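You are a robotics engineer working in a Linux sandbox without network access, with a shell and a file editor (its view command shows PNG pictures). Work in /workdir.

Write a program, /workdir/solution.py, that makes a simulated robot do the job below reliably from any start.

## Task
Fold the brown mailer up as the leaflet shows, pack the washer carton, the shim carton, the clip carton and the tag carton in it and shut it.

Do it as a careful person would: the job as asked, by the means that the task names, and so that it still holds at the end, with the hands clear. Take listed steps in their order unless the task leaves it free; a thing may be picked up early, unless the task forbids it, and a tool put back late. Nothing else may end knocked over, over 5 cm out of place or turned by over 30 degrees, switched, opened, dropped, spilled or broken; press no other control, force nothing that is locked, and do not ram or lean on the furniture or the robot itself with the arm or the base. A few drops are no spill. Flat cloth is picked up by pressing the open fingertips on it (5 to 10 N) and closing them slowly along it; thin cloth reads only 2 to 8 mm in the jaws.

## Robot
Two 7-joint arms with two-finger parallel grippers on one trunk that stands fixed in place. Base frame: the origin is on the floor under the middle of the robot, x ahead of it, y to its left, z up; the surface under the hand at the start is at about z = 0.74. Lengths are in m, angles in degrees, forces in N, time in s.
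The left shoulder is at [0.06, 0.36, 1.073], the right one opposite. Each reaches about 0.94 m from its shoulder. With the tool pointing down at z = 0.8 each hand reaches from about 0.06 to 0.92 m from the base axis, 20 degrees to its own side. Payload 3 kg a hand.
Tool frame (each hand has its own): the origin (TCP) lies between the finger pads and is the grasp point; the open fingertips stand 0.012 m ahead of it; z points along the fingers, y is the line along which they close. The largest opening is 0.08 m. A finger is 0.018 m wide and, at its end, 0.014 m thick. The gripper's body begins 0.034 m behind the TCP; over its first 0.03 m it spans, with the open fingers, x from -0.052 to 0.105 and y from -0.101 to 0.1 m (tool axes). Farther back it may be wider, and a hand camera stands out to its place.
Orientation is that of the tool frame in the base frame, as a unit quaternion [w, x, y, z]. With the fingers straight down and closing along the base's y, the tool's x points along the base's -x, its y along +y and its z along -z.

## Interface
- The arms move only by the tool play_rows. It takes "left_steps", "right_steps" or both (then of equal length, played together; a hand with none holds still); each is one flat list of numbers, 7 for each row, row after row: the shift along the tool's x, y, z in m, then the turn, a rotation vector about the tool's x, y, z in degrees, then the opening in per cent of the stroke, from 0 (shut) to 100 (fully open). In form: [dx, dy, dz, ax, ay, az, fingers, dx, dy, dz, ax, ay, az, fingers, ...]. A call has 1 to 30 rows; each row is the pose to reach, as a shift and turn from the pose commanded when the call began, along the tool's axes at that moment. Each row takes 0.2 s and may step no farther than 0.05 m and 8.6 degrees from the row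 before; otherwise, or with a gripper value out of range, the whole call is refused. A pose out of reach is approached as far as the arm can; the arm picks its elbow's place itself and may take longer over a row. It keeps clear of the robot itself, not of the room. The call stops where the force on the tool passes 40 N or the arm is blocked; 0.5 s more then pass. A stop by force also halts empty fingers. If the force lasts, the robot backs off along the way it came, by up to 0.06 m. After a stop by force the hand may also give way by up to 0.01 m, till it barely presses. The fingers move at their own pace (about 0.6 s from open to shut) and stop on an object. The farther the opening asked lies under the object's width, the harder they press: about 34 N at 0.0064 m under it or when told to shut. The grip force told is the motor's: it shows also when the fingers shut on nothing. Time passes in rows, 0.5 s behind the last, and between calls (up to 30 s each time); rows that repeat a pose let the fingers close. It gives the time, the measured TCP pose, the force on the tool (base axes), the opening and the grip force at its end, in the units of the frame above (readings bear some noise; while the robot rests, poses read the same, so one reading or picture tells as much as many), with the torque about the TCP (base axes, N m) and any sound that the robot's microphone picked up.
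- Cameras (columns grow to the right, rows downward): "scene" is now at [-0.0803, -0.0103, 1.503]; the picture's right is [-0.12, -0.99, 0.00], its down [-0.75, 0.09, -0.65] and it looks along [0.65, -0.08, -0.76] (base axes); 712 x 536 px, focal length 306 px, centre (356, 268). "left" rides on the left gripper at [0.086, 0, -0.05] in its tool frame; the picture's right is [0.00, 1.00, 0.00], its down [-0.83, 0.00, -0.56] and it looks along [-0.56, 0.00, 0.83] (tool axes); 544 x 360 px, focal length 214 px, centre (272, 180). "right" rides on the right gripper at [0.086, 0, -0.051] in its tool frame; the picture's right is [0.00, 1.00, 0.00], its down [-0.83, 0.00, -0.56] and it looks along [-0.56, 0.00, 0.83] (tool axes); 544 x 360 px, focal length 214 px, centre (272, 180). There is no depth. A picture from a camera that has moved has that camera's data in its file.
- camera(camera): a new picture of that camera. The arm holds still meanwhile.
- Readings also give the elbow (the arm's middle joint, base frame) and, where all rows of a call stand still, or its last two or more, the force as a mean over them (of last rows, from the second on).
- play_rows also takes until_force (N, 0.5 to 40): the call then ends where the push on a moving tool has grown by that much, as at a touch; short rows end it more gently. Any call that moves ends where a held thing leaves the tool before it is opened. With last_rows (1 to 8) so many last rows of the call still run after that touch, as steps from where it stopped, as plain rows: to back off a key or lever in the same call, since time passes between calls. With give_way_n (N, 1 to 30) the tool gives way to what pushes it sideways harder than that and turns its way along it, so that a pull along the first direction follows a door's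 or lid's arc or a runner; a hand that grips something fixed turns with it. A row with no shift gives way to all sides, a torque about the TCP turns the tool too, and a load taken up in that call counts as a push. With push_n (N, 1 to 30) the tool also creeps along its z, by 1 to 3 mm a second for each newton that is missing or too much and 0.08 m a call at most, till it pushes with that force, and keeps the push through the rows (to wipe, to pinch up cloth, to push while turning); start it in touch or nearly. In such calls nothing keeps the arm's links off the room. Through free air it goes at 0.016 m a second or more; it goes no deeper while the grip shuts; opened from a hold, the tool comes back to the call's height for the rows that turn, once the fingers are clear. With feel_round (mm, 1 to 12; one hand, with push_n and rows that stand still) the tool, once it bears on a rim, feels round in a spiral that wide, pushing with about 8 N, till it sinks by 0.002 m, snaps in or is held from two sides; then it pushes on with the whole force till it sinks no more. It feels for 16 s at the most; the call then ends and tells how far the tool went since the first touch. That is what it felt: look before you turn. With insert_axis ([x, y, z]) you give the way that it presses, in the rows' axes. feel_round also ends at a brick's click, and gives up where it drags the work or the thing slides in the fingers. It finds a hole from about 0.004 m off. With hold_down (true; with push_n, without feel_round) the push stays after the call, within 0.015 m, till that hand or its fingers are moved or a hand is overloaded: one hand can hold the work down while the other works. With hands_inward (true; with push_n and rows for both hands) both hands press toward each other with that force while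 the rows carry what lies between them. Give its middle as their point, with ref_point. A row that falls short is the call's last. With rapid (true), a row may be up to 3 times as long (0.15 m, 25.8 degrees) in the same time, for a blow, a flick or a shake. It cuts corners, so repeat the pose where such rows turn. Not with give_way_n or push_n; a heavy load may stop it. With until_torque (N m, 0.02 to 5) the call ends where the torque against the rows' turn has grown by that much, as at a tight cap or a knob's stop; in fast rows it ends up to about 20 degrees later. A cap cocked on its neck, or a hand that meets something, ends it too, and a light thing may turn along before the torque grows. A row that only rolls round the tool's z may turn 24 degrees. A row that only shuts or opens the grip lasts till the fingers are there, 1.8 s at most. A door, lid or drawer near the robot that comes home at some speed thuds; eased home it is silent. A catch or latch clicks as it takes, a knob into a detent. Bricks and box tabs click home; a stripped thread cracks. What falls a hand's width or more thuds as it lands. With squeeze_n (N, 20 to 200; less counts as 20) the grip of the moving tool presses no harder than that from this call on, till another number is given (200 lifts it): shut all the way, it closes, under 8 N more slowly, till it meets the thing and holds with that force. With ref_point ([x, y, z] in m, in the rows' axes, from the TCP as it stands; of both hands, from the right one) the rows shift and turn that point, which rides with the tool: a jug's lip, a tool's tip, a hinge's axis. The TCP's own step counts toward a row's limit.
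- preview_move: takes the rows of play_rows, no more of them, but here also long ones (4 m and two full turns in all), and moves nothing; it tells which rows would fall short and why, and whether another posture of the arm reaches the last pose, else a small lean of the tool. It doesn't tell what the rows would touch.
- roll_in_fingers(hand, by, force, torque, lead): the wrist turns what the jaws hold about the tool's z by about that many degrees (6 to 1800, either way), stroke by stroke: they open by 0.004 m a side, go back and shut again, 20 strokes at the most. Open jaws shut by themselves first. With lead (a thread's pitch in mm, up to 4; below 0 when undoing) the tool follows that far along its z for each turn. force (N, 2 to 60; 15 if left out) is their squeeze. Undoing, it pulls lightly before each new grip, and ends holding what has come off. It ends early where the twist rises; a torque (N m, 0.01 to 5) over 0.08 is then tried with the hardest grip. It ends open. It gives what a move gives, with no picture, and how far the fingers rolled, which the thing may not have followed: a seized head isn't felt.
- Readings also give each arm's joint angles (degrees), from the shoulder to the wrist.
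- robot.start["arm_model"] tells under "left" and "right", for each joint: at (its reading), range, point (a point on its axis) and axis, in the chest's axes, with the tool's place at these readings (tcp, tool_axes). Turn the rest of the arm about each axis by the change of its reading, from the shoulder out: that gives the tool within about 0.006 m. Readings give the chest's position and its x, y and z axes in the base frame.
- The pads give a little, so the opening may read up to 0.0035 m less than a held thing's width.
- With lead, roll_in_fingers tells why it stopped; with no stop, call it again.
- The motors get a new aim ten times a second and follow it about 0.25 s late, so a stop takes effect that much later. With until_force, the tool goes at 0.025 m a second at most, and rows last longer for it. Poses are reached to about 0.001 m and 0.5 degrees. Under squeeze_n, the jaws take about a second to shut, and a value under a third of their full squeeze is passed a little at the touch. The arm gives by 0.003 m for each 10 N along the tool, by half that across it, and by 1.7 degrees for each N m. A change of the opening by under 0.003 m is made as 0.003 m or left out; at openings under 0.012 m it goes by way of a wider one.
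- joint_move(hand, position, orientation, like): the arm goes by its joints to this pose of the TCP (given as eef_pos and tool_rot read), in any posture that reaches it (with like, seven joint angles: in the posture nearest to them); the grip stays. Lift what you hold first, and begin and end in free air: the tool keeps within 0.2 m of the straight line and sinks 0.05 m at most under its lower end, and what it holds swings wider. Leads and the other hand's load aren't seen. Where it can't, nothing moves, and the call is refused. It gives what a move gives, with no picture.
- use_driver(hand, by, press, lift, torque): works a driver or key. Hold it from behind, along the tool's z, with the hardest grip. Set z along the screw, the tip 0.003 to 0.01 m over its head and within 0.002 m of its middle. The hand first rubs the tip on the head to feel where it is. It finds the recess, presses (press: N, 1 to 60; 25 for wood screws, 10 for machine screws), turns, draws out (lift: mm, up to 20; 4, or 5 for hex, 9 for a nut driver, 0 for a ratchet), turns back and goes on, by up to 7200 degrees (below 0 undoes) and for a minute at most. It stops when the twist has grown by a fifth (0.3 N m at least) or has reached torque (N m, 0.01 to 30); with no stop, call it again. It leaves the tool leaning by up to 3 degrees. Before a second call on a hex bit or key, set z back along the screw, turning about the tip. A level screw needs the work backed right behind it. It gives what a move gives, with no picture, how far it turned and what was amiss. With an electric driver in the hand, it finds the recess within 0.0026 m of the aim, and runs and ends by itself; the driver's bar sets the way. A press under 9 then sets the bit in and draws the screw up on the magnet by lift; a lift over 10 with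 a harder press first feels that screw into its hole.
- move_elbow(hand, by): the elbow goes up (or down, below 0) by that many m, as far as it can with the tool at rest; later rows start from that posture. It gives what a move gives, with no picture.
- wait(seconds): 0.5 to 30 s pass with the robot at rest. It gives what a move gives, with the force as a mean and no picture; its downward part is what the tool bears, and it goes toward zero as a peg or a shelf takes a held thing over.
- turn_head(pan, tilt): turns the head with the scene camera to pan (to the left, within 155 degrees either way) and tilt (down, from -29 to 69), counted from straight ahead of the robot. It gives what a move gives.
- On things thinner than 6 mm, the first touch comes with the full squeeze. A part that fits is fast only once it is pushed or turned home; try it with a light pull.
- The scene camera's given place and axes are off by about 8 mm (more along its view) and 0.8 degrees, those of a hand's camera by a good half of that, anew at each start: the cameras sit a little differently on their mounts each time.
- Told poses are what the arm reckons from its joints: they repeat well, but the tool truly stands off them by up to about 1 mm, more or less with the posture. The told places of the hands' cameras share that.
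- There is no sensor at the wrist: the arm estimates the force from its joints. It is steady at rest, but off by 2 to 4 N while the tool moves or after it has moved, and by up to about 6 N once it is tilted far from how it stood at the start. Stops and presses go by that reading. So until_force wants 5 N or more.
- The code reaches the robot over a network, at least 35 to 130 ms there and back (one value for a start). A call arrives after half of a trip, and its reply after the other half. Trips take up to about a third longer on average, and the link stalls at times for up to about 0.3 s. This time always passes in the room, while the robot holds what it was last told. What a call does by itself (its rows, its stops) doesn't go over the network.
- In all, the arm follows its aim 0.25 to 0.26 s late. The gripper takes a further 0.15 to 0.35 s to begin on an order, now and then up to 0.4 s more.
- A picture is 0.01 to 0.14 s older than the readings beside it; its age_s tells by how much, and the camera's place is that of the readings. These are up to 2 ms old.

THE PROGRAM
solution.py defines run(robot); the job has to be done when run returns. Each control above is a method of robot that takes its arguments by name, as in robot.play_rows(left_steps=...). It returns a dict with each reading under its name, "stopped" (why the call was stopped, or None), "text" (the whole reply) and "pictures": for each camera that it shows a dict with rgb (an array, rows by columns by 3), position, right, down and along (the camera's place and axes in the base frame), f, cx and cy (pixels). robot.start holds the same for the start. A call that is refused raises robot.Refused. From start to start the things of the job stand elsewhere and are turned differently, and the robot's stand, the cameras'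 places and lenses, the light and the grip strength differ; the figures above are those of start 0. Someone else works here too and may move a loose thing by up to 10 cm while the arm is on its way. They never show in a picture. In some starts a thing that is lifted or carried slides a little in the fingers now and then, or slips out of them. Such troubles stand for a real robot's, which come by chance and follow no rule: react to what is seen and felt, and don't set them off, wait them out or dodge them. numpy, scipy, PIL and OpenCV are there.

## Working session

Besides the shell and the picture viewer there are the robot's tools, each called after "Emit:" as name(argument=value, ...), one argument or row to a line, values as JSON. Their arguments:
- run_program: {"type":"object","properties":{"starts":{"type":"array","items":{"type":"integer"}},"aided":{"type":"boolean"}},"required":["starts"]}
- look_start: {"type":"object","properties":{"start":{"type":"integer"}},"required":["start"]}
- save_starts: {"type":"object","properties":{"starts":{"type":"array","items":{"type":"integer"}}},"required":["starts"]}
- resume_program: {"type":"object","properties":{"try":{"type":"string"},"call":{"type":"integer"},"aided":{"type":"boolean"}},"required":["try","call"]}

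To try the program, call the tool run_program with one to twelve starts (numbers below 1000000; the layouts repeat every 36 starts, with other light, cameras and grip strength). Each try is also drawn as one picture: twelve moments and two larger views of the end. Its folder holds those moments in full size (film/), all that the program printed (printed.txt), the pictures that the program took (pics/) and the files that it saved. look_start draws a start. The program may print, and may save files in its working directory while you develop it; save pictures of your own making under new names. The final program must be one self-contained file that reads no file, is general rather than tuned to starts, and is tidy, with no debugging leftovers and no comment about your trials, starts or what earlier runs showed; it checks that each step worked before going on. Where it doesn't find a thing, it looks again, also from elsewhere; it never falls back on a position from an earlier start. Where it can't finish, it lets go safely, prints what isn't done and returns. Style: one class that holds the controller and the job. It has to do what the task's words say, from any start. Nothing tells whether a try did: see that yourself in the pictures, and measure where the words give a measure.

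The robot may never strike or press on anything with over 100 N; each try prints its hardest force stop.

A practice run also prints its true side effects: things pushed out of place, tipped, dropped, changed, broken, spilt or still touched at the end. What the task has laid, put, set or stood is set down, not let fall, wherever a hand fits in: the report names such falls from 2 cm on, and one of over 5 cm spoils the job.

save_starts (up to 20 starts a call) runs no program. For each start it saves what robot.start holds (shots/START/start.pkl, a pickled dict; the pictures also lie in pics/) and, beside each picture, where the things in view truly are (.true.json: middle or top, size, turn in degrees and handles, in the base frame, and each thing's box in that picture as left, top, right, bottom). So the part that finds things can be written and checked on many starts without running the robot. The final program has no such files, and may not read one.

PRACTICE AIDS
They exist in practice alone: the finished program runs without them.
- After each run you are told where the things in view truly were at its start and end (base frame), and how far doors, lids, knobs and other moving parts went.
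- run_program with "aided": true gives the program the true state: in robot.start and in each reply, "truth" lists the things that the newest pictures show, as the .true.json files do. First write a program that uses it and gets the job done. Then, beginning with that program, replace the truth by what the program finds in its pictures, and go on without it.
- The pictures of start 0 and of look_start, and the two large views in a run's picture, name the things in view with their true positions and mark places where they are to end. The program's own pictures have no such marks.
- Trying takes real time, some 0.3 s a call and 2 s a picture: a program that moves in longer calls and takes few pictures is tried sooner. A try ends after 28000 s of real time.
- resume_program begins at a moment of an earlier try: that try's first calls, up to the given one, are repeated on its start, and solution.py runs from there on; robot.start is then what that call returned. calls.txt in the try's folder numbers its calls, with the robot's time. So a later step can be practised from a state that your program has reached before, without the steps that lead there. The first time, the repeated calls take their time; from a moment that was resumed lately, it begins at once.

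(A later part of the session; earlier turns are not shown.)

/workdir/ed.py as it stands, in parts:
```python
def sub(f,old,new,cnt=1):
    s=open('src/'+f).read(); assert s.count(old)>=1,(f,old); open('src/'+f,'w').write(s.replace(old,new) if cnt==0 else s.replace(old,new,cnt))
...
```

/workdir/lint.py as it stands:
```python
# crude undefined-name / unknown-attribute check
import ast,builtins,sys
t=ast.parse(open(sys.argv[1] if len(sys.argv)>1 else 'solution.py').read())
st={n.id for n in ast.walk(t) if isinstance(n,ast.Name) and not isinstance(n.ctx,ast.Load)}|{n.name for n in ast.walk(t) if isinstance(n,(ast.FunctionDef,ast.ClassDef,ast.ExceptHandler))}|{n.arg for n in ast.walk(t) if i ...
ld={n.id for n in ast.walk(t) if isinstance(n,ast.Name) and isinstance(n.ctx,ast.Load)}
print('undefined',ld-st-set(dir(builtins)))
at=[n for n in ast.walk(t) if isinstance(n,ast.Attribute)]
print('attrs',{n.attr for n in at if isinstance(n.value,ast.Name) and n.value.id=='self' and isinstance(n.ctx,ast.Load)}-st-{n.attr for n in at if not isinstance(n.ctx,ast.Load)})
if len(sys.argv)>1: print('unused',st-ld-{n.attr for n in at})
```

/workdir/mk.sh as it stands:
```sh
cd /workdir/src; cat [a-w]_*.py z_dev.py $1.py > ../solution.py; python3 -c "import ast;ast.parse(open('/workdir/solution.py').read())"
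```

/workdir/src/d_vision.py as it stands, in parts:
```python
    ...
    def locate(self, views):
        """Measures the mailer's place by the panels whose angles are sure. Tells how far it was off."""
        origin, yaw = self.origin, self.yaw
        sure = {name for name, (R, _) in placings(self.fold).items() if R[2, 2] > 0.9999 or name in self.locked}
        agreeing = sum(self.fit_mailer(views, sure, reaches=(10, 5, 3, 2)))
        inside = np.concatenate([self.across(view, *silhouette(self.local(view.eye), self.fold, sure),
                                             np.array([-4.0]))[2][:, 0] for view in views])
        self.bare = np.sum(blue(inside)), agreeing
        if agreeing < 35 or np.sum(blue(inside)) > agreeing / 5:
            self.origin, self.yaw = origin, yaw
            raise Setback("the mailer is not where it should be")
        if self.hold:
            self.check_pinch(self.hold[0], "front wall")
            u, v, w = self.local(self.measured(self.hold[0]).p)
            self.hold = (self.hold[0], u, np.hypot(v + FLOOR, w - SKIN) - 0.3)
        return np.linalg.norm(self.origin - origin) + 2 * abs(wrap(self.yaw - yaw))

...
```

```bash
cd /workdir/src && cat e_survey.py f_fold.py
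```

```text
    # ------------------------------------------------------------------ surveying the table

    def peek(self, side, eye, z, x, posture):
        """Takes a hand's camera to a place and looks."""
        R = frame(z, x)
        self.swing(side, Pose(np.asarray(eye) - R @ LENS, R, self.goal[side].gap), posture)
        return self.look(HAND[side])

    def match_mailer(self, view):
        """Slides and turns the mailer's outline over the table's map. Tells the best score and its place."""
        warmth, green, _ = sample(view.tones, project(view, MAP)).transpose(2, 0, 1)
        middle = (np.abs(MAP[..., 0] - 620) < 160) & (np.abs(MAP[..., 1]) < 400)
        warmth += BLUE - np.nanpercentile(warmth[middle], 20)
        card = (np.abs(warmth) < 0.25) & (np.abs(green) < 0.3)
        votes = card.astype(np.float32) - (np.abs(warmth - BLUE) < 0.2)
        row, column, half = len(MAP) // 2, len(MAP[0]) // 2, int(330 / CELL)
        matches = []
        for yaw in range(-180, 180, 4):
            shapes = [shadow(view, corners) + MAP[row, column] - self.origin
                      for corners in outlines(self.fold, self.origin, yaw)]
            pattern = 3.0 * painted(shapes) - 2.0 * painted(shapes, 24)
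            pattern = pattern[row - half:row + half + 1, column - half:column + half + 1].astype(np.float32)
            scores = cv2.filter2D(votes, -1, pattern, borderType=cv2.BORDER_CONSTANT) / np.abs(pattern).sum()
            matches.append((scores.max(), MAP[np.unravel_index(scores.argmax(), scores.shape)], float(yaw)))
        return max(matches, key=lambda match: match[0])

    def find_mailer(self):
        """Looks for the mailer all over the table, turning the head if need be. Gives the view."""
        self.rest()
        for pan, tilt in ((0, 52), (20, 48), (-20, 48), (0, 40)):
            self.call("turn_head", pan=pan, tilt=tilt)
            scene = self.look("scene")
            score, origin, yaw = self.match_mailer(scene)
            if score > 0.45:
                self.origin, self.yaw = origin, yaw
                return scene
        raise Setback("the mailer is not to be seen")

    def balance(self, view):
        """Takes the colour of the blank's floor as this camera's zero."""
        spots = self.world([[(u, v, 3) for u in range(-70, 71, 10)] for v in range(-40, 181, 10)])
        tint = np.nanmedian(sample(view.tones, project(view, spots)), axis=(0, 1)) * [1, 1, 0]
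        self.tint[view.camera] = self.tint[view.camera] + np.nan_to_num(tint)
        return view._replace(tones=view.tones - np.nan_to_num(tint).astype(np.float32))

    def blue_cells(self, view, spots=MAP):
        return blue(sample(cv2.GaussianBlur(view.tones, (0, 0), 0.7), project(view, spots)))

    def front_edge(self, view, near, within):
        """How far ahead of the robot the blue table top begins."""
        xs, ys = np.arange(near - within, near + within, 0.5), self.origin[1] + np.arange(-300, 300, 4.0)
        share = self.blue_cells(view, np.stack(np.meshgrid(xs, ys, [TABLE], indexing="ij"), -1)[:, :, 0]).mean(axis=1)
        at = int(np.argmax(share[24:] - share[:-24]))
        return float(np.interp((share[at] + share[at + 24]) / 2, np.maximum.accumulate(share[at:at + 25]),
                               xs[at:at + 25]))

    def survey(self):
        """Finds the blank, the table's edge and the cartons, and calibrates the cameras on the blank."""
        views = [self.balance(self.find_mailer())]
        self.move({side: shifted(self.goal[side], gap=STROKE) for side in HAND}, dwell=3)
        middle, edge = self.world((0, 85, 0)), self.front_edge(views[0], 420, 140) + 20
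        for side in HAND:
            views.append(self.balance(self.peek(side, middle + (-210, -side * 40, 290), -Z, -X, "down")))
            views.append(self.peek(side, middle + (-30, -side * 220, 290), -Z, -side * Y, "across"))
            views.append(self.peek(side, (edge + 80, middle[1] - side * 60, TABLE + 300), -0.56 * X - 0.83 * Z, -X, "down"))
            self.rest(side)
        before = dict(self.mount)
        if min(self.fit_mailer(views, calibrate=True)) < 60:
            self.mount = before
            raise Setback("the views of the flat mailer disagree")
        views = [remounted(view, self.mount[view.camera] - before[view.camera]) for view in views]
        self.edge = np.mean([self.front_edge(view, edge, 50) for view in views[3::3]])
        self.map_table(views)

    def map_table(self, views):
        """Notes where the cartons are, which part of the table is free, and where to work."""
        bare = self.blue_cells(views[0])
        self.left = MAP[0, bare[np.abs(MAP[:, 0, 0] - self.edge - 200) < 190].mean(axis=0) > 0.3, 1].max()
        for name in HUES:
            found = max((self.spot_carton(name, view) for view in views[1:]), key=lambda pair: pair[0])
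            if found[0] < 0.75:
                self.search_carton(name)
            else:
                self.cartons[name] = found[1]
        shadows = [shadow(views[0], cuboid(carton)) for carton in self.cartons.values()]
        free = bare | painted(outlines(self.fold, self.origin, self.yaw) + shadows, 14)
        self.free = ~widened(~widened(free, 4, 4), 4, 4) & (MAP[..., 0] > self.edge + 4) & (MAP[..., 1] < self.left)

        def crowding(y):
            needed = painted([[(self.edge + 12, y - 390), (self.edge + 12, y + 250),
                               (self.edge + 275, y - 390), (self.edge + 275, y + 250)]])
            return np.sum(needed & ~self.free) + abs(y) / 8

        self.bench = min(range(-150, 151, 5), key=crowding)

    def spot_carton(self, name, view):
        """The best match for the named carton in a view, as a share of overlap and the carton's pose."""
        own, label = coloured(view.tones, name), pale(view.tones)
        known, best = self.cartons.get(name), (0.0, None)
        for hull in blob_hulls(own, label):
            (x, y), sizes, angle = cv2.minAreaRect(cast(view, hull[:, 0], TABLE + 9)[:, :2].astype(np.float32))
            if not (50 < max(sizes) < 130 and min(sizes) > 16 and 0 < x - self.edge < 480 and -650 < y < self.left):
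                continue
            inside = cv2.fillConvexPoly(np.zeros(label.shape, np.uint8), np.round(hull).astype(np.int32), 1) > 0
            labelled = label[inside].mean() > 0.1
            near = known is not None and np.hypot(*(known.p[:2] - (x, y))) < 150
            if own[inside].mean() < 0.17 or not (labelled or near):
                continue
            for size in STANCES[:1] if known is None else STANCES:
                overlap, carton = fit_cuboid(view, hull, Carton(np.array([x, y, TABLE]), angle, size))
                overlap -= 0.06 * (not labelled)
                if overlap > best[0]:
                    best = overlap, carton
        return best

    def search_carton(self, name):
        """Looks over the table from one place after another till the carton is found."""
        known = self.cartons.get(name)
        places = [(self.edge + ahead, aside) for ahead in (120, 300) for aside in (260, -260, 80, -80, 420, -420)]
        if known is not None:
            places.sort(key=lambda place: np.hypot(*(known.p[:2] - place)))
            places.insert(0, known.p[:2])
        for x, y in places:
            side = LEFT if y > 0 else RIGHT
            self.rest(-side)
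            self.lift_clear(side)
            score, carton = self.spot_carton(name, self.peek(side, (x - 130, y, TABLE + 330), -Z, -X, "down"))
            if score > 0.7:
                self.cartons[name] = carton
                return
        raise Setback(f"the {name} carton is not to be seen")

    # ------------------------------------------------------------------ bringing the blank to the edge

    def corner_grip(self, side, back, clear, height):
        """Shut fingers standing in the inner corner between a side panel and an ear."""
        return self.at((side * (163.5 + clear), back * (69.5 + clear), height), -Z, -Y, 0)

    def slide_blank(self, origin, yaw):
        """Cages the flat blank by two opposite inner corners and slides it over the table."""
        lean = 1 if wrap(self.yaw + 90) + wrap(yaw + 90) < 0 else -1

        def both(clear, heights):
            return {side: self.corner_grip(side, side * lean, clear, heights[side]) for side in HAND}

        for side, pose in both(9, dict.fromkeys(HAND, 200)).items():
            self.swing(side, pose, "down")
        self.move(both(9, dict.fromkeys(HAND, 70)))
        self.confirm_place([self.look(hand) for hand in HAND.values()], 5)
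        self.move(both(9, dict.fromkeys(HAND, 5)), step=18)
        self.move(both(9, dict.fromkeys(HAND, -2)), step=0.6, dwell=2)
        heights = {side: self.measured(side).p[2] - TIP[2] - TABLE + 0.8 for side in HAND}
        if max(heights.values()) > 2.6:
            raise Setback("a finger landed on something beside the blank")
        self.move(both(9, heights), dwell=1)
        self.move(both(0, heights), step=2, dwell=1)
        start, start_yaw = self.origin, self.yaw
        ways = {side: [] for side in HAND}
        for share in np.linspace(0, 1, 13)[1:]:
            self.origin = start + share * (origin - start)
            self.yaw = start_yaw + share * wrap(yaw - start_yaw)
            for side, pose in both(0, heights).items():
                ways[side].append(pose)
        self.move(ways, step=7, twist=2.5, dwell=1)
        self.move(both(6, heights), step=3)
        self.move(both(6, dict.fromkeys(HAND, 150)))
        if self.locate([self.look(hand) for hand in HAND.values()]) > 8:
            raise Setback("the flat mailer did not follow the fingers")

    # ------------------------------------------------------------------ front wall

    def front_grip(self, angle, lift=0.0, gap=0.0, hold=None):
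        """A hand pinching the front wall from its free edge, the wall standing at this angle."""
        side, u, d = hold or self.hold
        return self.at(np.array([u, -FLOOR, SKIN + lift]) + d * ray(180 - angle),
                       ray(-angle), side * X, gap, TCP)

    def front_fork(self, angle, slant, depth, gap, over):
        """Open jaws slanted over the free edge of the front wall, which stands at this angle."""
        edge = np.array([-60, -FLOOR, SKIN]) + WALL * ray(180 - angle) - SKIN * ray(90 - angle)
        tip = edge + (gap / 2 - over) * ray(90 - slant) + depth * ray(-slant)
        return self.at(tip, ray(-slant), -X, gap)

    def fork_front(self):
        """Takes the front wall, which hangs over the table's edge, with the left hand."""
        self.rest(LEFT)
        ready = self.front_fork(0, 44, -28, 45, -20)
        self.swing(LEFT, shifted(ready, 130 * Z), "fork")
        self.move({LEFT: ready})
        self.confirm_place([self.look("right")], 5)
        self.move({LEFT: [self.front_fork(0, 48, 4, 45, 6), self.front_fork(0, 48, 22, 45, 4),
                          self.front_fork(3, 24, 23, 45, 3)]}, step=15, twist=5)
        self.move({LEFT: self.front_fork(10, 24, 24, 20, 3)}, step=10)
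        hold = (LEFT, -60.0, 49.0)
        self.move({LEFT: [self.front_fork(18, 24, 25, 10, 1), self.front_grip(24, hold=hold)]}, step=5, dwell=4)
        self.check_pinch(LEFT, "front wall")
        self.hold, self.fold["front"] = hold, 24.0
        self.locate([self.look("right")])

    def hold_front(self, side):
        """Has this hand pinch the raised front wall, and the other let go of it."""
        if self.hold and self.hold[0] == side:
            return
        if not self.hold:
            self.read_folds(self.size_up(), {"front": range(20, 100, 2)})
        angle, u = self.fold["front"], self.hold[1] + side * 128 if self.hold else side * 60.0
        self.swing(side, self.front_grip(angle, gap=32, hold=(side, side * 150, 190)), "wall")
        self.move({side: [self.front_grip(angle, gap=32, hold=(side, u, height)) for height in (110, 54)]}, step=20)
        self.jaws(side, 0)
        self.check_pinch(side, "front wall")
        self.let_go_front()
        self.hold = (side, u, 54.0)

    def let_go_front(self):
        if self.hold:
            (side, u, _), self.hold = self.hold, None
            self.jaws(side, 10)
            self.jaws(side, 28)
            self.move({side: [self.front_grip(self.fold["front"], gap=28, hold=(side, *spot))
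                              for spot in ((u, 110), (side * 170, 190))]}, step=25)

    def turn_front(self, end):
        angles = np.linspace(self.fold["front"], end, int(abs(end - self.fold["front"]) // 12) + 2)[1:]
        self.fold["front"] = end
        self.move({self.hold[0]: [self.front_grip(angle) for angle in angles]}, twist=6)

    def carry_to(self, x):
        """Slides the mailer by its held front wall to this distance from the robot."""
        self.origin, self.yaw = np.array([x, self.bench, TABLE]), -90.0
        self.move({self.hold[0]: self.front_grip(self.fold["front"])}, step=15, twist=5, dwell=1)

    # ------------------------------------------------------------------ back wall

    def wing_grip(self, floor, back, lid, gap, u=112.0):
        """The right hand at the flat right wing; the angles are those of the panels to the table."""
        spot = np.array([u, -FLOOR, SKIN]) + 2 * FLOOR * ray(floor) + WALL * ray(back) + 42 * ray(lid)
        c, s = cos_sin(20)
        return self.at(spot, -c * X - s * ray(lid), ray(lid), gap, TCP)

    def raise_back(self):
        """Tips the flat blank over the table's edge to get hold of a wing, and lifts the back wall by it."""
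        overhang, tilt = 45.0, 32.0

        def tipped(pose, angle):
            c, s = cos_sin(angle)
            return shifted(pose, self.axes @ np.array([0, overhang * (1 - c), -overhang * s]))

        self.carry_to(self.edge + FLOOR - overhang)
        self.locate([self.look("right")])
        self.swing(RIGHT, shifted(self.wing_grip(tilt, tilt, tilt, 64, u=215), 110 * Z), "flap")
        self.move({LEFT: [tipped(self.front_grip(80), angle) for angle in (10, 20, tilt)],
                   RIGHT: tipped(self.wing_grip(tilt, tilt, tilt, 64, u=190), tilt)}, dwell=1)
        self.move({RIGHT: tipped(self.wing_grip(tilt, tilt, tilt, 64), tilt)}, step=20)
        self.jaws(RIGHT, 0)
        self.check_pinch(RIGHT, "lid wing")
        self.fold["back"] = 60.0
        stages = ((15, 40, 40), (0, 60, 60), (0, 90, 85), (0, 110, 85), (0, 128, 85))
        self.move({LEFT: [tipped(self.front_grip(76), stage[0]) for stage in stages],
                   RIGHT: [tipped(self.wing_grip(*stage, 0), stage[0]) for stage in stages]},
                  step=8, twist=4)
        self.fold["front"] = 76

    def take_wing(self):
        """Gets hold of the wing again where the back wall stands partly raised."""
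        back, lid = self.fold["back"], self.fold["back"] + self.fold["lid"]
        self.swing(RIGHT, self.wing_grip(0, back, lid, 64, u=215), "flap")
        self.move({RIGHT: self.wing_grip(0, back, lid, 64)}, step=20)
        self.jaws(RIGHT, 0)
        self.check_pinch(RIGHT, "lid wing")
        self.move({RIGHT: [self.wing_grip(0, angle, min(angle, 85), 0) for angle in np.linspace(back, 128, 6)[1:]]},
                  step=8, twist=4)

    def crease_back(self, depth=160):
        """Presses the back wall far over by the held wing, so that it springs back to upright."""
        self.move({LEFT: self.front_grip(66), RIGHT: self.wing_grip(0, 136, 85, 0)}, step=4, twist=4)
        self.fold["front"] = 66
        asked = 136.0
        for _ in range(40):
            _, v, w = self.local(self.measured(RIGHT).p) - 42 * ray(85)
            if np.degrees(np.arctan2(w - SKIN, v - FLOOR)) >= depth:
                break
            push = self.force(RIGHT)[2]
            if push < 24:
                asked = min(depth + 10, asked + (3 if push < 16 else 1.5))
            self.move({RIGHT: self.wing_grip(0, asked, 85, 0)}, step=2, dwell=2)
        self.wait(6)
        self.move({RIGHT: [self.wing_grip(0, *angles, 0) for angles in ((135, 88), (115, 100), (104, 106))]},
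                  step=10, twist=4, dwell=15)
        self.move({RIGHT: self.wing_grip(0, 93, 80, 0)}, step=10, twist=4, dwell=1)
        self.jaws(RIGHT, 48)
        self.move({RIGHT: self.wing_grip(0, 93, 80, 48, u=220)}, step=20)
        self.fold.update({"back": 89.0, "lid": -18.0, "back ear+": -35.0, "back ear-": -35.0})

    # ------------------------------------------------------------------ ears and side walls

    def flank(self, side, u, v, w, gap):
        """A hand reaching in from one side, nearly level, its jaws closing along v."""
        return self.at((side * u, v, w), inward(side, 72), Z, gap)

    def fold_ear(self, side, end):
        """Sweeps an ear in and squeezes it against its wall; end is +1 at the back, -1 in front."""
        def pose(u, inner, gap, w=40):
            return self.flank(side, u, end * (inner + gap / 2), w, gap)

        behind = 119 if end > 0 else 99
        self.move({side: [pose(180, behind, 50, 80), pose(165, behind, 50), pose(126, behind, 50)]})
        sweep = []
        for angle in (-30, 0, 25, 45, 60, 75, 90):
            c, s = cos_sin(angle)
            inner = FLOOR - 42 * s + SKIN * c + 14
            gap = 50 if angle < 50 else max(62 - inner + (90 - angle) / 3, 20)
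            sweep.append(pose(95 + 42 * c + SKIN * s + 2 * (angle > 0), inner, gap))
        self.move({side: sweep}, step=10)
        self.move({side: [pose(97, 31, 37), pose(70, 31, 37)]}, step=8, dwell=1)
        self.move({side: pose(70, 44, 17)}, step=3, dwell=3)
        self.wait(5)
        self.move({side: [pose(70, 31, 32), pose(125, 31, 32), pose(170, 31, 32, 70)]}, step=12)
        self.fold[part("back ear" if end > 0 else "front ear", side)] = 90.0

    def raise_side(self, side):
        """Lifts the mailer a little, hooks a finger under the side panel and bends it upright."""
        def hook(u, v, w):
            return self.at((side * u, v, w), inward(side, 50), Z, 60, np.array([9, 0, 12]))

        def arc(angle):
            c, s = cos_sin(angle)
            return hook(98 + 115 * c, -81 + angle / 6, 115 * s)

        self.move({-side: self.front_grip(90, lift=30), side: hook(255, -81, 60)}, step=20)
        self.move({side: [hook(245, -81, 17), hook(213, -81, 17)]}, step=15)
        self.move({-side: [self.front_grip(90, lift) for lift in (20, 0, 0)],
                   side: [arc(angle) for angle in (15, 25, 35)]}, step=10)
        self.move({side: [arc(angle) for angle in (45, 55, 65, 75, 82, 88)]}, step=12, dwell=8)
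        self.move({side: [arc(75), arc(60), hook(230, -67, 110)]})
        self.fold[part("side", side)] = 50.0

    def rolling_grip(self, side, u, w, tilt, gap):
        """A hand astride the side wall, given by the tip of its inner finger."""
        c, s = cos_sin(tilt)
        return self.at((side * (u + gap / 2 * c), 0, w - gap / 2 * s), inward(side, tilt), -Y, gap)

    def roll_side(self, side):
        """Pushes the side panel upright and rolls its lining over the ears."""
        arc = [(112 + 112 * c, 112 * s) for c, s in map(cos_sin, (45, 60, 75, 90))]
        for way, step in ((((235, 150), (235, 110), (215, 75)), 30), (arc, 15),
                          (((92, 108), (72, 98), (57, 84), (49, 70)), 12)):
            self.move({side: [self.rolling_grip(side, u, w, 20, 55) for u, w in way]}, step=step)
        self.fold.update({part(name, side): 90.0 for name in ("side", "rim", "lining")})

    def lock_side(self, side):
        """Folds the lining down and works its tabs into the floor's slots. Tells whether both clicked."""
        def astride(w, gap, tilt=0.0, pivot=46.0):
            return self.at((side * 94.5, 0, w + pivot), inward(side, tilt), -Y, gap, TIP - pivot * Z)

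        way = ((49, 70, 20, 55), (55, 52, 10, 46), (62, 38, 3, 39), (64, 24, 0, 37), (74, 24, 0, 27))
        self.move({side: [self.rolling_grip(side, *stage) for stage in way]}, step=6, dwell=2)
        for _ in range(4):
            # Rocking the shut jaws frees tabs that wedge on the floor; the sweep leads them over their slots.
            self.move({side: astride(25, 0)}, step=4, dwell=6)
            for _ in range(3):
                if self.measured(side).gap > 11:
                    self.move({side: [astride(25, 0, 10, 0), astride(25, 0)]}, twist=2)
            self.move({side: astride(25, 13)}, dwell=3)
            self.move({side: astride(15, 13)}, step=2, dwell=2)
            self.move({side: [astride(15, 13, -10), astride(11, 13, -5)]}, step=1.5, twist=1, dwell=3)
            self.move({side: astride(25, 13)}, step=3, twist=2)
            if self.sounds.count("click") >= 2:
                break
        self.jaws(side, 25)
        self.move({side: [astride(110, 25), shifted(astride(140, 25), self.axes @ (side * 90 * X))]})
        return self.sounds.count("click") >= 2
```

```bash
cd /workdir/src && cat g_pack.py h_shut.py
```

```text
    # ------------------------------------------------------------------ cartons

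    def nearer_hand(self, name):
        return min(HAND, key=lambda side: span(side, self.cartons[name].p))

    def cluttered(self, name):
        """The cells that something other than this carton and the flat blank stands on."""
        others = painted([cuboid(carton) for other, carton in self.cartons.items() if other != name])
        return others | (~self.free & (MAP[..., 0] > self.edge + 8))

    def carton_pose(self, carton, grip, height, gap):
        """The hand over a carton, its fingertips at this height above the table."""
        along = turn(Z, carton.yaw + grip.heading) @ X
        c, s = cos_sin(grip.tilt)
        R = frame(-c * Z - s * along, along)
        return Pose(carton.p + grip.offset * along + height * Z - R @ TIP, R, gap)

    def carton_grip(self, name, across, offset):
        """A grip with the carton's long (0) or short (1) measure between the jaws, leaning if it is far."""
        carton, side = self.cartons[name], self.nearer_hand(name)
        home = unit((SHOULDER * (1, -side, 0) - carton.p) * (1, 1, 0))
        heading = min((90 * (1 - across) + extra for extra in (0, 180)),
                      key=lambda angle: abs(wrap(carton.yaw + angle - 180)))
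        facing = turn(Z, carton.yaw + heading) @ X @ home
        lack = max(0.0, span(side, carton.p) - REACH)
        return Grip(side, heading, offset, min(lack / 3.3 / max(facing, 0.1), 90), carton.size[across])

    def grip_risk(self, name, grip):
        """How much the fingers, and less so the hand's body, would stand over other things."""
        pose, clutter = self.carton_pose(self.cartons[name], grip, 0, 0), self.cluttered(name)

        def under(length, width):
            corners = [pose.p + pose.R @ (a * length, b * width, 0) for a in (-1, 1) for b in (-1, 1)]
            return np.sum(painted([corners]) & clutter)

        return (10 * under(12, grip.width / 2 + 23) + under(14, grip.width / 2 + 30) + under(30, 105) / 10
                + abs(grip.offset) / 5 + (grip.width > 40) + grip.tilt / 5 + 30 * max(0, grip.tilt - 28))

    def awkward(self, name):
        """Whether a carton lies too far off or too close to other things to be taken for packing."""
        carton = self.cartons[name]
        return (span(self.nearer_hand(name), carton.p) > REACH
                or np.sum(painted([cuboid(carton)], 24) & self.cluttered(name)) > 3)

    def parking_place(self, name, barred, unwanted):
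        """The nearest free place outside the barred cells and, if it can be, outside the unwanted."""
        carton, side = self.cartons[name], self.nearer_hand(name)
        cost = np.linalg.norm(MAP - carton.p, axis=2) + 1000 * widened(unwanted, 32, 20)
        cost += 2000 * widened(self.cluttered(name), 60, 48) + 30 * np.maximum(span(side, MAP) - REACH + 8, 0)
        cost[widened(barred | self.cluttered(name) | ~self.free, 36, 24) | (side * (self.bench - MAP[..., 1]) < 0)] = np.inf
        if np.isinf(cost.min()):
            raise Setback(f"there is no room to set the {name} carton aside")
        return MAP[np.unravel_index(cost.argmin(), cost.shape)].copy()

    def travel(self, side, pose):
        """Takes an empty hand, fingers down, over everything to a pose."""
        self.lift_clear(side)
        self.swing(side, shifted(pose, max(0, TABLE + 235 - pose.p[2]) * Z), "down")
        self.move({side: pose}, step=40)

    def pick_up(self, name, grip, depth):
        """Grips a carton after a close look. Fails if it no longer lies as it was last seen."""
        side, carton, gap = grip.side, self.cartons[name], min(STROKE, grip.width + 13)
        self.rest(-side)
        self.travel(side, self.carton_pose(carton, grip, carton.size[2] + 65, gap))
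        score, seen = self.spot_carton(name, self.look(HAND[side]))
        if score < 0.8:
            self.search_carton(name)
            return False
        seen = self.cartons[name] = seen._replace(yaw=carton.yaw + wrap(seen.yaw - carton.yaw, 180))
        if np.linalg.norm(seen.p - carton.p) > 14 or abs(seen.yaw - carton.yaw) > 15 or any(seen.size != carton.size):
            return False
        self.move({side: self.carton_pose(seen, grip, seen.size[2] + 8, gap)})
        if not self.move({side: self.carton_pose(seen, grip, seen.size[2] - depth, gap)}, step=5, until_force=9):
            if abs(self.jaws(side, 0, squeeze_n=20) - grip.width) < 4.5:
                return True
        self.release(grip, 13)
        return False

    def release(self, grip, play):
        self.jaws(grip.side, min(STROKE, grip.width + play), squeeze_n=200)
        self.move({grip.side: shifted(self.goal[grip.side], 75 * Z)})

    def carry(self, name, grip, poses, landing):
        """Carries the held carton through the poses and lowers it. Fails if it slips out on the way."""
        side = grip.side

        def held():
            return abs(self.measured(side).gap - grip.width) < 6

        try:
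            self.move({side: poses}, step=22, twist=7, carrying=True)
            self.move({side: landing}, step=5, carrying=True, until_force=9)
            arrived = held()
        except Setback as setback:
            print("Setback:", setback)
            arrived = False
            if held():
                lowered = shifted(self.goal[side], (landing.p[2] - self.goal[side].p[2]) * Z)
                self.move({side: lowered}, step=5, until_force=9)
        self.cartons[name] = self.cartons[name]._replace(p=self.goal[side].p * (1, 1, 0) + TABLE * Z)
        self.release(grip, 8)
        return arrived

    def park(self, name, barred, unwanted):
        """Sets a carton down, square to the table, at a place where it is out of the way."""
        grip = min((self.carton_grip(name, *way) for way in ((1, 0), (1, 15), (1, -15), (0, 0))),
                   key=lambda option: self.grip_risk(name, option))
        place = self.parking_place(name, barred, unwanted)
        if not self.pick_up(name, grip, 12.5):
            return
        carton = self.cartons[name]
        low = carton.size[2] - 12.5
        square = wrap(carton.yaw + grip.heading - 180)
        parked = carton._replace(p=place, yaw=carton.yaw - (square if grip.heading % 180 == 0 else square - 90 * np.sign(square)))
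        way = [self.carton_pose(carton, grip, low + 24, 0), self.carton_pose(parked, grip, low + 24, 0),
               self.carton_pose(parked, grip, low + 6, 0)]
        if self.carry(name, grip, way, self.carton_pose(parked, grip, low + 0.5, 0)):
            self.cartons[name] = parked
        else:
            self.search_carton(name)

    def clear_away(self, barred, unwanted):
        """Parks the cartons that lie on the barred cells, the farthest first."""
        for _ in range(14):
            astray = [name for name, carton in self.cartons.items() if np.any(painted([cuboid(carton)]) & barred)]
            if not astray:
                return
            self.park(max(astray, key=lambda name: self.cartons[name].p[0]), barred, unwanted)
        raise Setback("the cartons cannot be cleared out of the way")

    def stow(self, name, u, v):
        """Takes a carton round the open lid and lays it in the box. Tells whether it lies there."""
        grip = self.carton_grip(name, 0, 0)
        self.rest(-grip.side)
        self.confirm_place([self.look("scene")], 8)
        if not self.pick_up(name, grip, 9.5):
            return False
        carton, side = self.cartons[name], grip.side
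        low = carton.size[2] - 9.5
        start = self.local(carton.p)

        def over(u, v, w):
            return self.at((u, v, w), -Z, -Y, 0)

        wide = side * max(265, abs(start[0])) if start[1] > 30 else start[0]
        way = [self.carton_pose(carton, grip, low + 24, 0), over(wide, start[1], low + 24),
               over(wide, min(start[1], 10), low + 24), over(side * 205, 5, low + 28), over(side * 160, 5, low + 76),
               over(u, v, low + 76), over(u, v, max(22.5, low + 3.5) + 8)]
        self.carry(name, grip, way, over(u, v, max(22.5, low + 3.5)))
        if self.lies_inside(name, side):
            del self.cartons[name]
            return True
        self.search_carton(name)
        return False

    def lies_inside(self, name, side):
        """Whether the hand's camera, raised over the box, sees the carton's colour on the floor."""
        self.move({side: self.at((side * 20, 10, 150), -Z, -Y, 60)})
        view = self.look(HAND[side])
        self.move({side: self.at((side * 270, -10, 170), -Z, -Y, 60)}, step=45)
        spots = self.world([[(u, v, 21) for u in np.arange(-80, 80, 1.0)] for v in np.arange(-56, 56, 1.0)])
        tones = sample(view.tones, project(view, spots))
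        beside_label = cv2.dilate(pale(tones).astype(np.uint8), np.ones((9, 9), np.uint8)) > 0
        return np.sum(coloured(tones, name) & beside_label) > 120

    # ------------------------------------------------------------------ flaps and lid

    @property
    def lean(self):
        """The lid's angle from +v: 90 upright, 180 shut."""
        return 90 + self.fold["lid"]

    def wall_grip(self, side, gap, w=30.0, out=0.0):
        return self.at((side * (94.5 + out), -30, w), -Z, -Y, gap)

    def hold_wall(self, side):
        """Steadies the box by one of its double side walls."""
        self.lift_clear(side)
        self.swing(side, self.wall_grip(side, 34, 230, 90), "down")
        self.move({side: [self.wall_grip(side, 34, 110), self.wall_grip(side, 34)]}, step=20)
        self.jaws(side, 0)
        self.check_pinch(side, "side wall", 7, 13)

    def leave_wall(self, side):
        self.jaws(side, 30)
        self.move({side: [self.wall_grip(side, 30, 100), self.wall_grip(side, 30, 140, 160)]}, step=25)

    def fold_tuck(self, side):
        """Pinches the tuck flap from the side and bends it so far that it stays springy."""
        c, s = cos_sin(25)

        def pose(angle, gap, out=0.0):
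            along = ray(self.lean + angle)
            z = -side * c * X - s * along
            return self.at(on_lid(self.lean, side * 64, LID) + 36 * along - out * z, z, along, gap, TCP)

        now = self.fold["tuck"]
        self.lift_clear(side)
        self.swing(side, pose(now, 60, 90), "flap")
        self.move({side: [pose(now, 60, 60), pose(now, 60)]}, step=20)
        self.jaws(side, 0)
        self.check_pinch(side, "tuck flap")
        self.move({side: [pose(angle, 0) for angle in np.linspace(now, 115, 9)[1:]]}, twist=5, dwell=20)
        self.move({side: [pose(angle, 0) for angle in (100, 85, 70)]})
        self.jaws(side, 30)
        self.move({side: [pose(70, 30, 90), shifted(pose(70, 30, 90), self.axes @ (side * 70 * X))]}, step=25)
        self.fold["tuck"] = 65.0

    def fold_wing(self, side):
        """Sweeps a wing of the lid in and squeezes it against the lid, so that it springs back to square."""
        c, s = cos_sin(10)
        along = ray(self.lean)

        def pose(u, front, gap):
            return self.at(on_lid(self.lean, side * u, 50, front - gap / 2), -side * c * X - s * along, along, gap)

        self.swing(side, pose(220, -20, 40), "flap")
        self.move({side: [pose(170, -28, 40), pose(125, -28, 40)]}, step=20)
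        sweep = ((125, 15, 40), (121, 28, 44), (111, 37, 52), (99, 42, 56), (87, 43, 56), (72, 38, 50), (58, 28, 38))
        self.move({side: [pose(*stage) for stage in sweep]}, step=7, dwell=1)
        self.move({side: pose(58, 7.5, 9)}, step=3, dwell=3)
        self.wait(6)
        self.move({side: [pose(58, 24, 30), pose(125, 24, 30), pose(215, 24, 30)]}, step=12)
        self.fold[part("wing", side)] = 98.0

    def clamp(self, side):
        """Holds the box down by two fingertips on the outer edge of a side wall."""
        def pose(u, w):
            return self.at((side * u, 10, w), inward(side, 40), side * X, 60)

        self.lift_clear(side)
        self.swing(side, pose(180, 170), "clamp")
        self.move({side: [pose(150, 130), pose(100, 80), pose(100, 74)]}, step=20, dwell=2)
        unloaded = self.force(side)[2]
        for w in (66, 63, 61, 59, 57, 55):
            self.move({side: pose(100, w)}, step=4, dwell=2)
            if self.force(side)[2] - unloaded > 13:
                return
        raise Setback("the side wall was not felt under the clamping hand")

    def stand_lid(self, side):
        """Pushes the lid past upright from behind, so that it then stands about upright."""
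        def pose(lean, back=0.0, up=0.0):
            return self.at(on_lid(lean, side * 20, 104, -SKIN) + (0, 9 + back, up), -Z, -Y, 0)

        self.lift_clear(side)
        self.swing(side, pose(self.lean, 30, 110), "down")
        self.move({side: pose(self.lean, 30)}, step=25)
        self.move({side: [pose(lean) for lean in np.linspace(self.lean, 116, 6)]}, step=10, dwell=18)
        self.move({side: [pose(100), pose(85, 10), pose(85, 20, 100)]}, step=15)
        self.fold["lid"] = 5.0

    def shut_lid(self, side):
        """Takes lid and tuck flap in the fork of the open jaws, steers the flap in and presses the lid home."""
        gap = 40.0

        def pose(lean, slant, along, out=0.0, back=0.0):
            tip = on_lid(lean, -side * 20, along, -SKIN - back) + gap / 2 * ray(slant + 90) + out * ray(slant)
            return self.at(tip, -ray(slant), side * X, gap)

        def fork(lean, slant, tuck, **clearance):
            (c, s), (c_tuck, s_tuck) = cos_sin(lean - slant), cos_sin(tuck)
            return pose(lean, slant, LID - gap * s + (SKIN + (gap * c - SKIN) * c_tuck) / s_tuck, **clearance)

        start = min(self.lean, 140)
        slant = min(start - 18, 105)
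        self.swing(side, fork(start, slant, 90, out=110), "across")
        self.move({side: [fork(start, slant, 90, out=50, back=4), fork(start, slant, 90, out=10, back=4),
                          fork(start, slant, 95, back=1)]}, step=10)
        self.move({side: [fork(*stage) for stage in ((105, 82, 92), (120, 94, 92), (135, 104, 96))
                          if stage[0] > start + 3]}, step=10)
        self.move({side: [fork(*stage) for stage in ((141, 108, 106), (146, 110, 114), (151, 110, 114),
                                                     (156, 110, 113), (161, 110, 108))]}, step=4)
        self.move({side: [pose(*stage) for stage in ((165, 100, 76), (170, 90, 76), (175, 90, 74))]}, step=5)
        for lean, along in ((178, 72), (180, 70), (182, 70), (184, 70)):
            self.move({side: pose(lean, 90, along)}, step=4, dwell=2)
            if self.force(side)[2] > 22:
                break
        self.wait(6)
        self.move({side: pose(184, 90, 70, out=100)}, step=12)
        self.fold.update({"lid": 90.0, "tuck": 90.0})

    def is_shut(self):
        """Whether a close look from the side shows the lid down and the tuck flap inside."""
        self.move({RIGHT: [self.flank(RIGHT, 200, -10, 100, STROKE), self.flank(RIGHT, 150, -10, 45, STROKE)]})
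        views = [self.look("right")]
        self.move({RIGHT: self.flank(RIGHT, 225, 30, 170, STROKE)})
        return (self.read_folds(views, {"lid": range(60, 94)}) >= 87
                and self.read_folds(views, {"tuck": (90, *range(0, 60, 4))}) == 90)
```

```bash
cd /workdir/src && cat i_job.py z_dev.py x2.py; cat ../res.py ../ed.py
```

```text
    # ------------------------------------------------------------------ the stages of the job
    # Each stage looks first, does what is missing, and tells whether it has been seen to be complete.

    def bring_blank(self):
        """Clears the way and slides the blank to where its front wall hangs over the table's edge."""
        self.survey()
        target = np.array([self.edge + 90, self.bench, TABLE])
        room = painted([[target + (v, u, 0) for u in (-335, 335) for v in (-150, 180)],
                        [target + (v, u, 0) for u in (-160, 160) for v in (0, 245)],
                        *outlines(FLAT, target, -90)], 6)
        swept = []
        for share in np.linspace(0, 1, 16):
            origin, yaw = self.origin + share * (target - self.origin), self.yaw + share * wrap(-90 - self.yaw)
            swept += outlines(FLAT, origin, yaw)
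            swept.append(origin + np.array([(u, v, 0) for u in (-195, 195) for v in (-90, 90)]) @ turn(Z, yaw).T)
        self.clear_away(painted(swept, 8), room)
        self.rest()
        self.slide_blank(target, -90.0)
        self.clear_away(room, room)
        return True

    def front_wall(self):
        """Folds the front wall well past upright and keeps hold of it."""
        if not self.hold and self.fold["front"] < 25:
            self.fold["front"] = 0.0
            self.size_up(RIGHT)
            if abs(self.origin[0] - self.edge - 90) > 6 or abs(wrap(self.yaw + 90)) > 3:
                self.bring_blank()
                return False
            self.fork_front()
        self.hold_front(LEFT)
        self.turn_front(126)
        self.wait(8)
        self.check_pinch(LEFT, "front wall")
        return True

    def back_wall(self):
        self.hold_front(LEFT)
        self.turn_front(80)
        if self.fold["back"] < 25:
            self.raise_back()
        else:
            self.carry_to(self.edge + 90)
            back = self.read_folds(self.size_up(RIGHT), {"back": range(0, 98, 3), "lid": range(-33, 7, 3)})
            if not 25 < back < 80:
                return back >= 80
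            self.take_wing()
        self.crease_back()
        return False

    def ears(self, side):
        self.hold_front(-side)
        self.turn_front(90)
        views = self.size_up(side)
        pending = [end for end, name in ((1, "back ear"), (-1, "front ear"))
                   if self.read_folds(views, {part(name, side): range(-60, 120, 3)}) < 78]
        for end in pending:
            self.fold_ear(side, end)
        self.sounds = ""
        return not pending

    def side_wall(self, side):
        self.hold_front(-side)
        self.turn_front(90)
        if self.fold[part("side", side)] < 30:
            self.raise_side(side)
            self.check_pinch(-side, "front wall")
        angle = self.read_folds([self.inspect(side), self.look("scene")], {part("side", side): range(0, 95, 3)})
        if angle < 30:
            return False
        if angle < 78:
            self.roll_side(side)
        else:
            self.swing(side, self.rolling_grip(side, 49, 130, 20, 55), "down")
        if not self.lock_side(side):
            return False
        self.fold["back"] = 90.0
        self.locked += ["front", "back", part("side", side), part("rim", side)]
        return True

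    def free_box(self):
        """Lets go of the erected box and measures it and its lid. Gives the views."""
        self.let_go_front()
        views = self.size_up()
        self.read_folds(views, {"lid": np.arange(-50, 93, 1.5)})
        return views

    def stand_back(self):
        self.free_box()
        self.rest()
        return True

    def packing(self):
        """Lays the next carton in the box, in two rows of two."""
        box = painted([self.world([(u, v, 0) for u in (-200, 200) for v in (-110, 170)])])
        for _ in range(6):
            name = max(self.cartons, key=lambda name: self.cartons[name].p[1])
            if self.awkward(name):
                self.park(name, box, box)
            elif self.stow(name, *SLOTS[-len(self.cartons)]):
                return True
        return False

    def tuck_flap(self):
        if self.read_folds(self.free_box(), {"tuck": range(-15, 120, 3)}) > 48:
            return True
        self.hold_wall(LEFT)
        self.fold_tuck(RIGHT)
        self.leave_wall(LEFT)
        return False

    def wings(self):
        views = self.free_box()
        for side in (RIGHT, LEFT):
            if self.read_folds(views, {part("wing", side): range(-15, 125, 3)}) < 84:
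                self.hold_wall(-side)
                self.fold_wing(side)
                self.leave_wall(-side)
                return False
        return True

    def closing(self):
        self.free_box()
        if self.fold["lid"] > 70 and self.is_shut():
            return True
        self.clamp(LEFT)
        if self.fold["lid"] < -3:
            self.stand_lid(RIGHT)
            self.read_folds([self.inspect(RIGHT)], {"lid": np.arange(-30, 40, 1.5)})
        self.shut_lid(RIGHT)
        self.move({LEFT: shifted(self.goal[LEFT], self.axes @ (-40, 0, 60))})
        return False

    # ------------------------------------------------------------------ the job

    def recover(self):
        """Gets the hands free after a setback and finds the mailer anew."""
        for side in HAND:
            if not self.hold or side != self.hold[0]:
                self.withdraw(side)
        if self.hold:
            with suppress(Setback):
                self.turn_front(self.fold["front"])
                self.size_up(-self.hold[0])
                return
            self.let_go_front()
        self.find_mailer()

    def persist(self, stage):
        """Repeats a stage till it is complete. Tells whether it got so far."""
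        upset = False
        for _ in range(7):
            try:
                if upset:
                    self.recover()
                upset = False
                if stage():
                    return True
            except Setback as setback:
                print("Setback:", setback)
                upset = True
        return False

    def stages(self):
        return [
            ("bringing the blank to the table's edge", self.bring_blank),
            ("folding up the front wall", self.front_wall),
            ("folding up the back wall", self.back_wall),
            ("folding in the right ears", lambda: self.ears(RIGHT)),
            ("locking the right side wall", lambda: self.side_wall(RIGHT)),
            ("folding in the left ears", lambda: self.ears(LEFT)),
            ("locking the left side wall", lambda: self.side_wall(LEFT)),
            ("letting go of the box", self.stand_back),
            *((f"packing the {nth} carton", self.packing) for nth in ("first", "second", "third", "fourth")),
            ("folding the tuck flap", self.tuck_flap),
            ("folding the lid's wings", self.wings),
            ("shutting the lid", self.closing)]

    def work(self, stages):
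        while stages and self.persist(stages[0][1]):
            del stages[0]
        for side in HAND:
            with suppress(Setback):
                if stages:
                    self.withdraw(side)
                self.rest(side)
        print("Not done: " + "; ".join(name for name, _ in stages) if stages else "The mailer is packed and shut.")

import traceback, builtins, pickle, sys, copy, base64, zlib
def log(*a):
    with open('log.txt','a') as f: builtins.print(*a,file=f)
def print(*a):
    e=sys.exc_info()[1]; log(*a,*([[f.name for f in traceback.extract_tb(e.__traceback__) if f.name not in('g','<lambda>','persist')]] if e else []))
def short(k): return ''.join(w[0] for w in k.split())
class Dev(MailerJob):
    def __init__(s,robot):
        s.T={}; s.data=[]; s.states={}; s.tag=''; super().__init__(robot); s.truth(robot.start)
    def truth(s,r):
        tr=r.get('truth') or []
        if isinstance(tr,dict): tr=tr.get('things',[])
        s.fresh={t['name'].replace('brown mailer ',''):t for t in tr} or getattr(s,'fresh',{}); s.T.update(s.fresh)
    def call(s,c,**a):
        r=super().call(c,**a); s.truth(r)
        ex={k:v for k,v in r.items() if not (k.startswith(('left_','right_','chest','head')) or 'allow a turn' in k or k in ('t','text','stopped','truth','pictures','arm_model','taken','stops so far'))}
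        if ex: log('   note #%d %s:'%(s.robot.n,[f.name for f in traceback.extract_stack() if f.name not in('call','move','g','jaws','swing','look','snap')][-1]),str(ex).replace('out of reach, approached as far as the arm can','OOR').replace('; the commanded pose is now the measured one','')[:170])
        return r
    def snap(s,cam,tag=''):
        r=s.call('camera',camera=cam); p=dict(r['pictures'][cam]); rgb=p.pop('rgb')
        s.data.append(dict(cam=cam,tag=tag,pic=p,png=cv2.imencode('.png',rgb)[1],truth=dict(s.T),tfold=s.tfold(),tint=s.tint[cam].copy(),locked=list(s.locked),n=s.robot.n,fresh=list(s.fresh),fold=dict(s.fold),origin=s.origin.copy(),yaw=s.yaw,mount=s.mount[cam].copy()))
        return r['pictures'][cam]
    def save(s): pickle.dump(s.data,open('data.pkl','wb')); open('states.txt','w').write(repr({n:{k:(base64.b64encode(zlib.compress(np.packbits(v).tobytes())) if k=='free' else v) for k,v in st.items()} for n,st in s.states.items()}))
    def true_pose(s):
        m=s.T['brown mailer']; return np.array([m['centre'][0]*1000,m['centre'][1]*1000,TABLE]),m['yaw']
    def note(s,tag,*sides):
        o=''
        for h in sides:
            p=s.measured(h); o+=f" {HAND[h][0]}:{np.round(s.local(p.p+p.R@TIP),1).tolist()} g{p.gap:.1f} F{np.round(s.force(h)@s.axes).astype(int).tolist()}"
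        m=s.T.get('brown mailer')
        if m:
            a=' '.join(f"{short(k)}={v['now']:.0f}" for k,v in sorted(s.fresh.items()) if 'now' in v and abs(v['now'])>1.5)
            o+=f" | m{np.round(s.local(np.array(m['centre'])*1000)).astype(int).tolist()} {wrap(m['yaw']-s.yaw):.0f} t{m['tilt']} {a}"
        log(f"{s.reading['t']:.0f} {tag}{o}")
    def rl(s,tag,h):
        t=s.tfold(); p=s.measured(h); a=[t.get(part(n,h),0) for n in('side','rim','lining')]
        u=98+63*np.cos(np.radians(a[0]))+7*np.cos(np.radians(a[0]+a[1]))+63.9*np.cos(np.radians(sum(a))); w=1.5+63*np.sin(np.radians(a[0]))+7*np.sin(np.radians(a[0]+a[1]))+63.9*np.sin(np.radians(sum(a)))
        log(f"{tag} {a} tab u{u:.1f} w{w:.1f} tip{np.round(s.local(p.p+p.R@TIP),1)[::2].tolist()} g{p.gap:.1f} F{np.round(s.force(h)@s.axes).astype(int).tolist()} G{s.reading[HAND[h]+'_grasp_force']}")
    def joints(s,h): log('    j',HAND[h],np.round(s.reading[HAND[h]+'_joint angles']).astype(int).tolist())
    def look(s,cam):
        return s.view_of(cam,s.snap(cam,sys._getframe(1).f_code.co_name+'<'+sys._getframe(2).f_code.co_name+'<'+sys._getframe(3).f_code.co_name+'<'+sys._getframe(4).f_code.co_name))
    def tfold(s):
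        o={}
        for k in PANELS:
            n=k.rstrip('+-'); n={'front':'front wall','back':'back wall','tuck':'tuck flap','wing':'lid wing','side':'outer wall','rim':'wall top','lining':'inner wall'}.get(n,n)
            n={'+':'right ','-':'left '}.get(k[-1],'')+n
            if n in s.T: o[k]=s.T[n]['now']
        return o
    def read_folds(s,views,ch):
        r=super().read_folds(views,ch); t=s.tfold(); log('   read',*[f"{n}={s.fold[n]:.0f}/{t.get(n,np.nan):.0f}" for n in ch]); return r
    def locate(s,views):
        try: r=super().locate(views); log(f"   locate {r:.1f} bare/agree {s.bare[0]}/{s.bare[1]} {s.err()}"); return r
        except Setback: log(f"   locate FAIL {s.bare} {s.err()}"); raise
    def match_mailer(s,v):
        r=super().match_mailer(v); log('   match %.2f'%r[0]); return r
    def persist(s,stage):
        r=super().persist(stage); s.state(''); log(f'STAGE {s.k} {r} #{s.robot.n}'); s.k+=1; return r
    k=0
    def err(s):
        if 'brown mailer' not in s.T: return ''
        o,y=s.true_pose(); return f"err{np.round((s.origin-o)@s.axes,1)[:2].tolist()} {wrap(s.yaw-y):.1f}"
    def spot_carton(s,name,view,*a):
        r=super().spot_carton(name,view,*a); t=s.T.get(name+' carton')
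        if sys._getframe(1).f_code.co_name in('pick_up','search_carton'):
            log(f"   spot {name} {r[0]:.2f}",*([np.round(r[1].p[:2]-np.array(t['centre'][:2])*1000,1),round(wrap(r[1].yaw-t['yaw'],180))] if r[1] and t else []))
        return r
def traced(name):
    f=getattr(Dev,name)
    def g(s,*a,**k):
        s.calls0=s.ncalls(); r=f(s,*a,**k); arg=[x for x in a if isinstance(x,(str,int))]
        t=s.T.get(str(arg[0])+' carton') if arg else None
        s.note(f"#{s.ncalls()} {name}{arg}->{r}"+(f" c{np.round(s.local(np.array(t['centre'])*1000)).astype(int).tolist()} {wrap(t['yaw']-s.yaw,180):.0f} t{t['tilt']}" if t else '')+(f" hold{np.round(s.hold,1).tolist()}" if s.hold else '')); s.state(name); return r
    setattr(Dev,name,g)
Dev.ncalls=lambda s:s.robot.n
def state(s,name):
    s.states[s.robot.n]={k:copy.deepcopy(getattr(s,k)) for k in 'origin yaw fold hold edge left bench free mount tint cartons sounds locked goal T'.split()}
Dev.state=state
class Counted:
    def __init__(s,r): s.r=r; s.n=0; s.start=r.start; s.Refused=r.Refused
    def __getattr__(s,k):
        def f(**a): s.n+=1; return getattr(s.r,k)(**a)
        return f
for n in 'survey slide_blank park fork_front raise_back take_wing crease_back fold_ear raise_side lock_side stow fold_tuck fold_wing clamp stand_lid shut_lid recover'.split(): traced(n)
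def restore(j,st):
    for k,v in st.items():
        if k=='free': v=np.unpackbits(np.frombuffer(zlib.decompress(base64.b64decode(v)),np.uint8))[:MAP[...,0].size].reshape(MAP.shape[:2])>0
        if k=='T': v={**v,**j.T}
        if k=='goal': v={h:shifted(j.goal[h],gap=v[h].gap) for h in v}
        setattr(j,k,v)
def run(robot):
    j=Dev(Counted(robot))
    try: main(j)
    except Setback as e: log('SETBACK',e,[f.name for f in traceback.extract_tb(e.__traceback__) if f.name!='g'][2:],'#',j.robot.n); j.snap('scene','fail'); j.note('fail',LEFT,RIGHT); j.joints(LEFT); j.joints(RIGHT)
    except Exception: log('CRASH',traceback.format_exc()[-500:])
    finally: j.save()
def main(j): j.work(j.stages())
# res.py RUN CALL 'code' : build a solution.py that resumes from the job state after that call
import sys,glob,os
from off import *
from numpy import array,float32
run,n,code=sys.argv[1],int(sys.argv[2]),sys.argv[3]
st=eval(open(glob.glob(f'runs/{run}')[0]+'/states.txt').read())[n]
open('src/x3.py','w').write("from numpy import array,float32\ndef main(j):\n    restore(j,"+repr(st)+")\n    j.robot.n=%d\n"%n+"".join("    "+l+"\n" for l in code.split("\n")))
os.system('sh mk.sh x3')
def sub(f,old,new,cnt=1):
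    s=open('src/'+f).read(); assert s.count(old)>=1,(f,old); open('src/'+f,'w').write(s.replace(old,new) if cnt==0 else s.replace(old,new,cnt))
def cut(f,a,b,new):
    s=open('src/'+f).read(); i=s.index(a); k=s.index(b,i) if b else len(s); open('src/'+f,'w').write(s[:i]+new+s[k:])
```

```bash
cd /workdir && python3 - <<'E'
from ed import *
sub('d_vision.py','agreeing < 35','agreeing < 24')
E
sh mk.sh x2 && python3 lint.py; ls runs | tail -5
```

```text
undefined set()
attrs set()
055_start12
056_start12
057_start1
058_start5
059_start5
```

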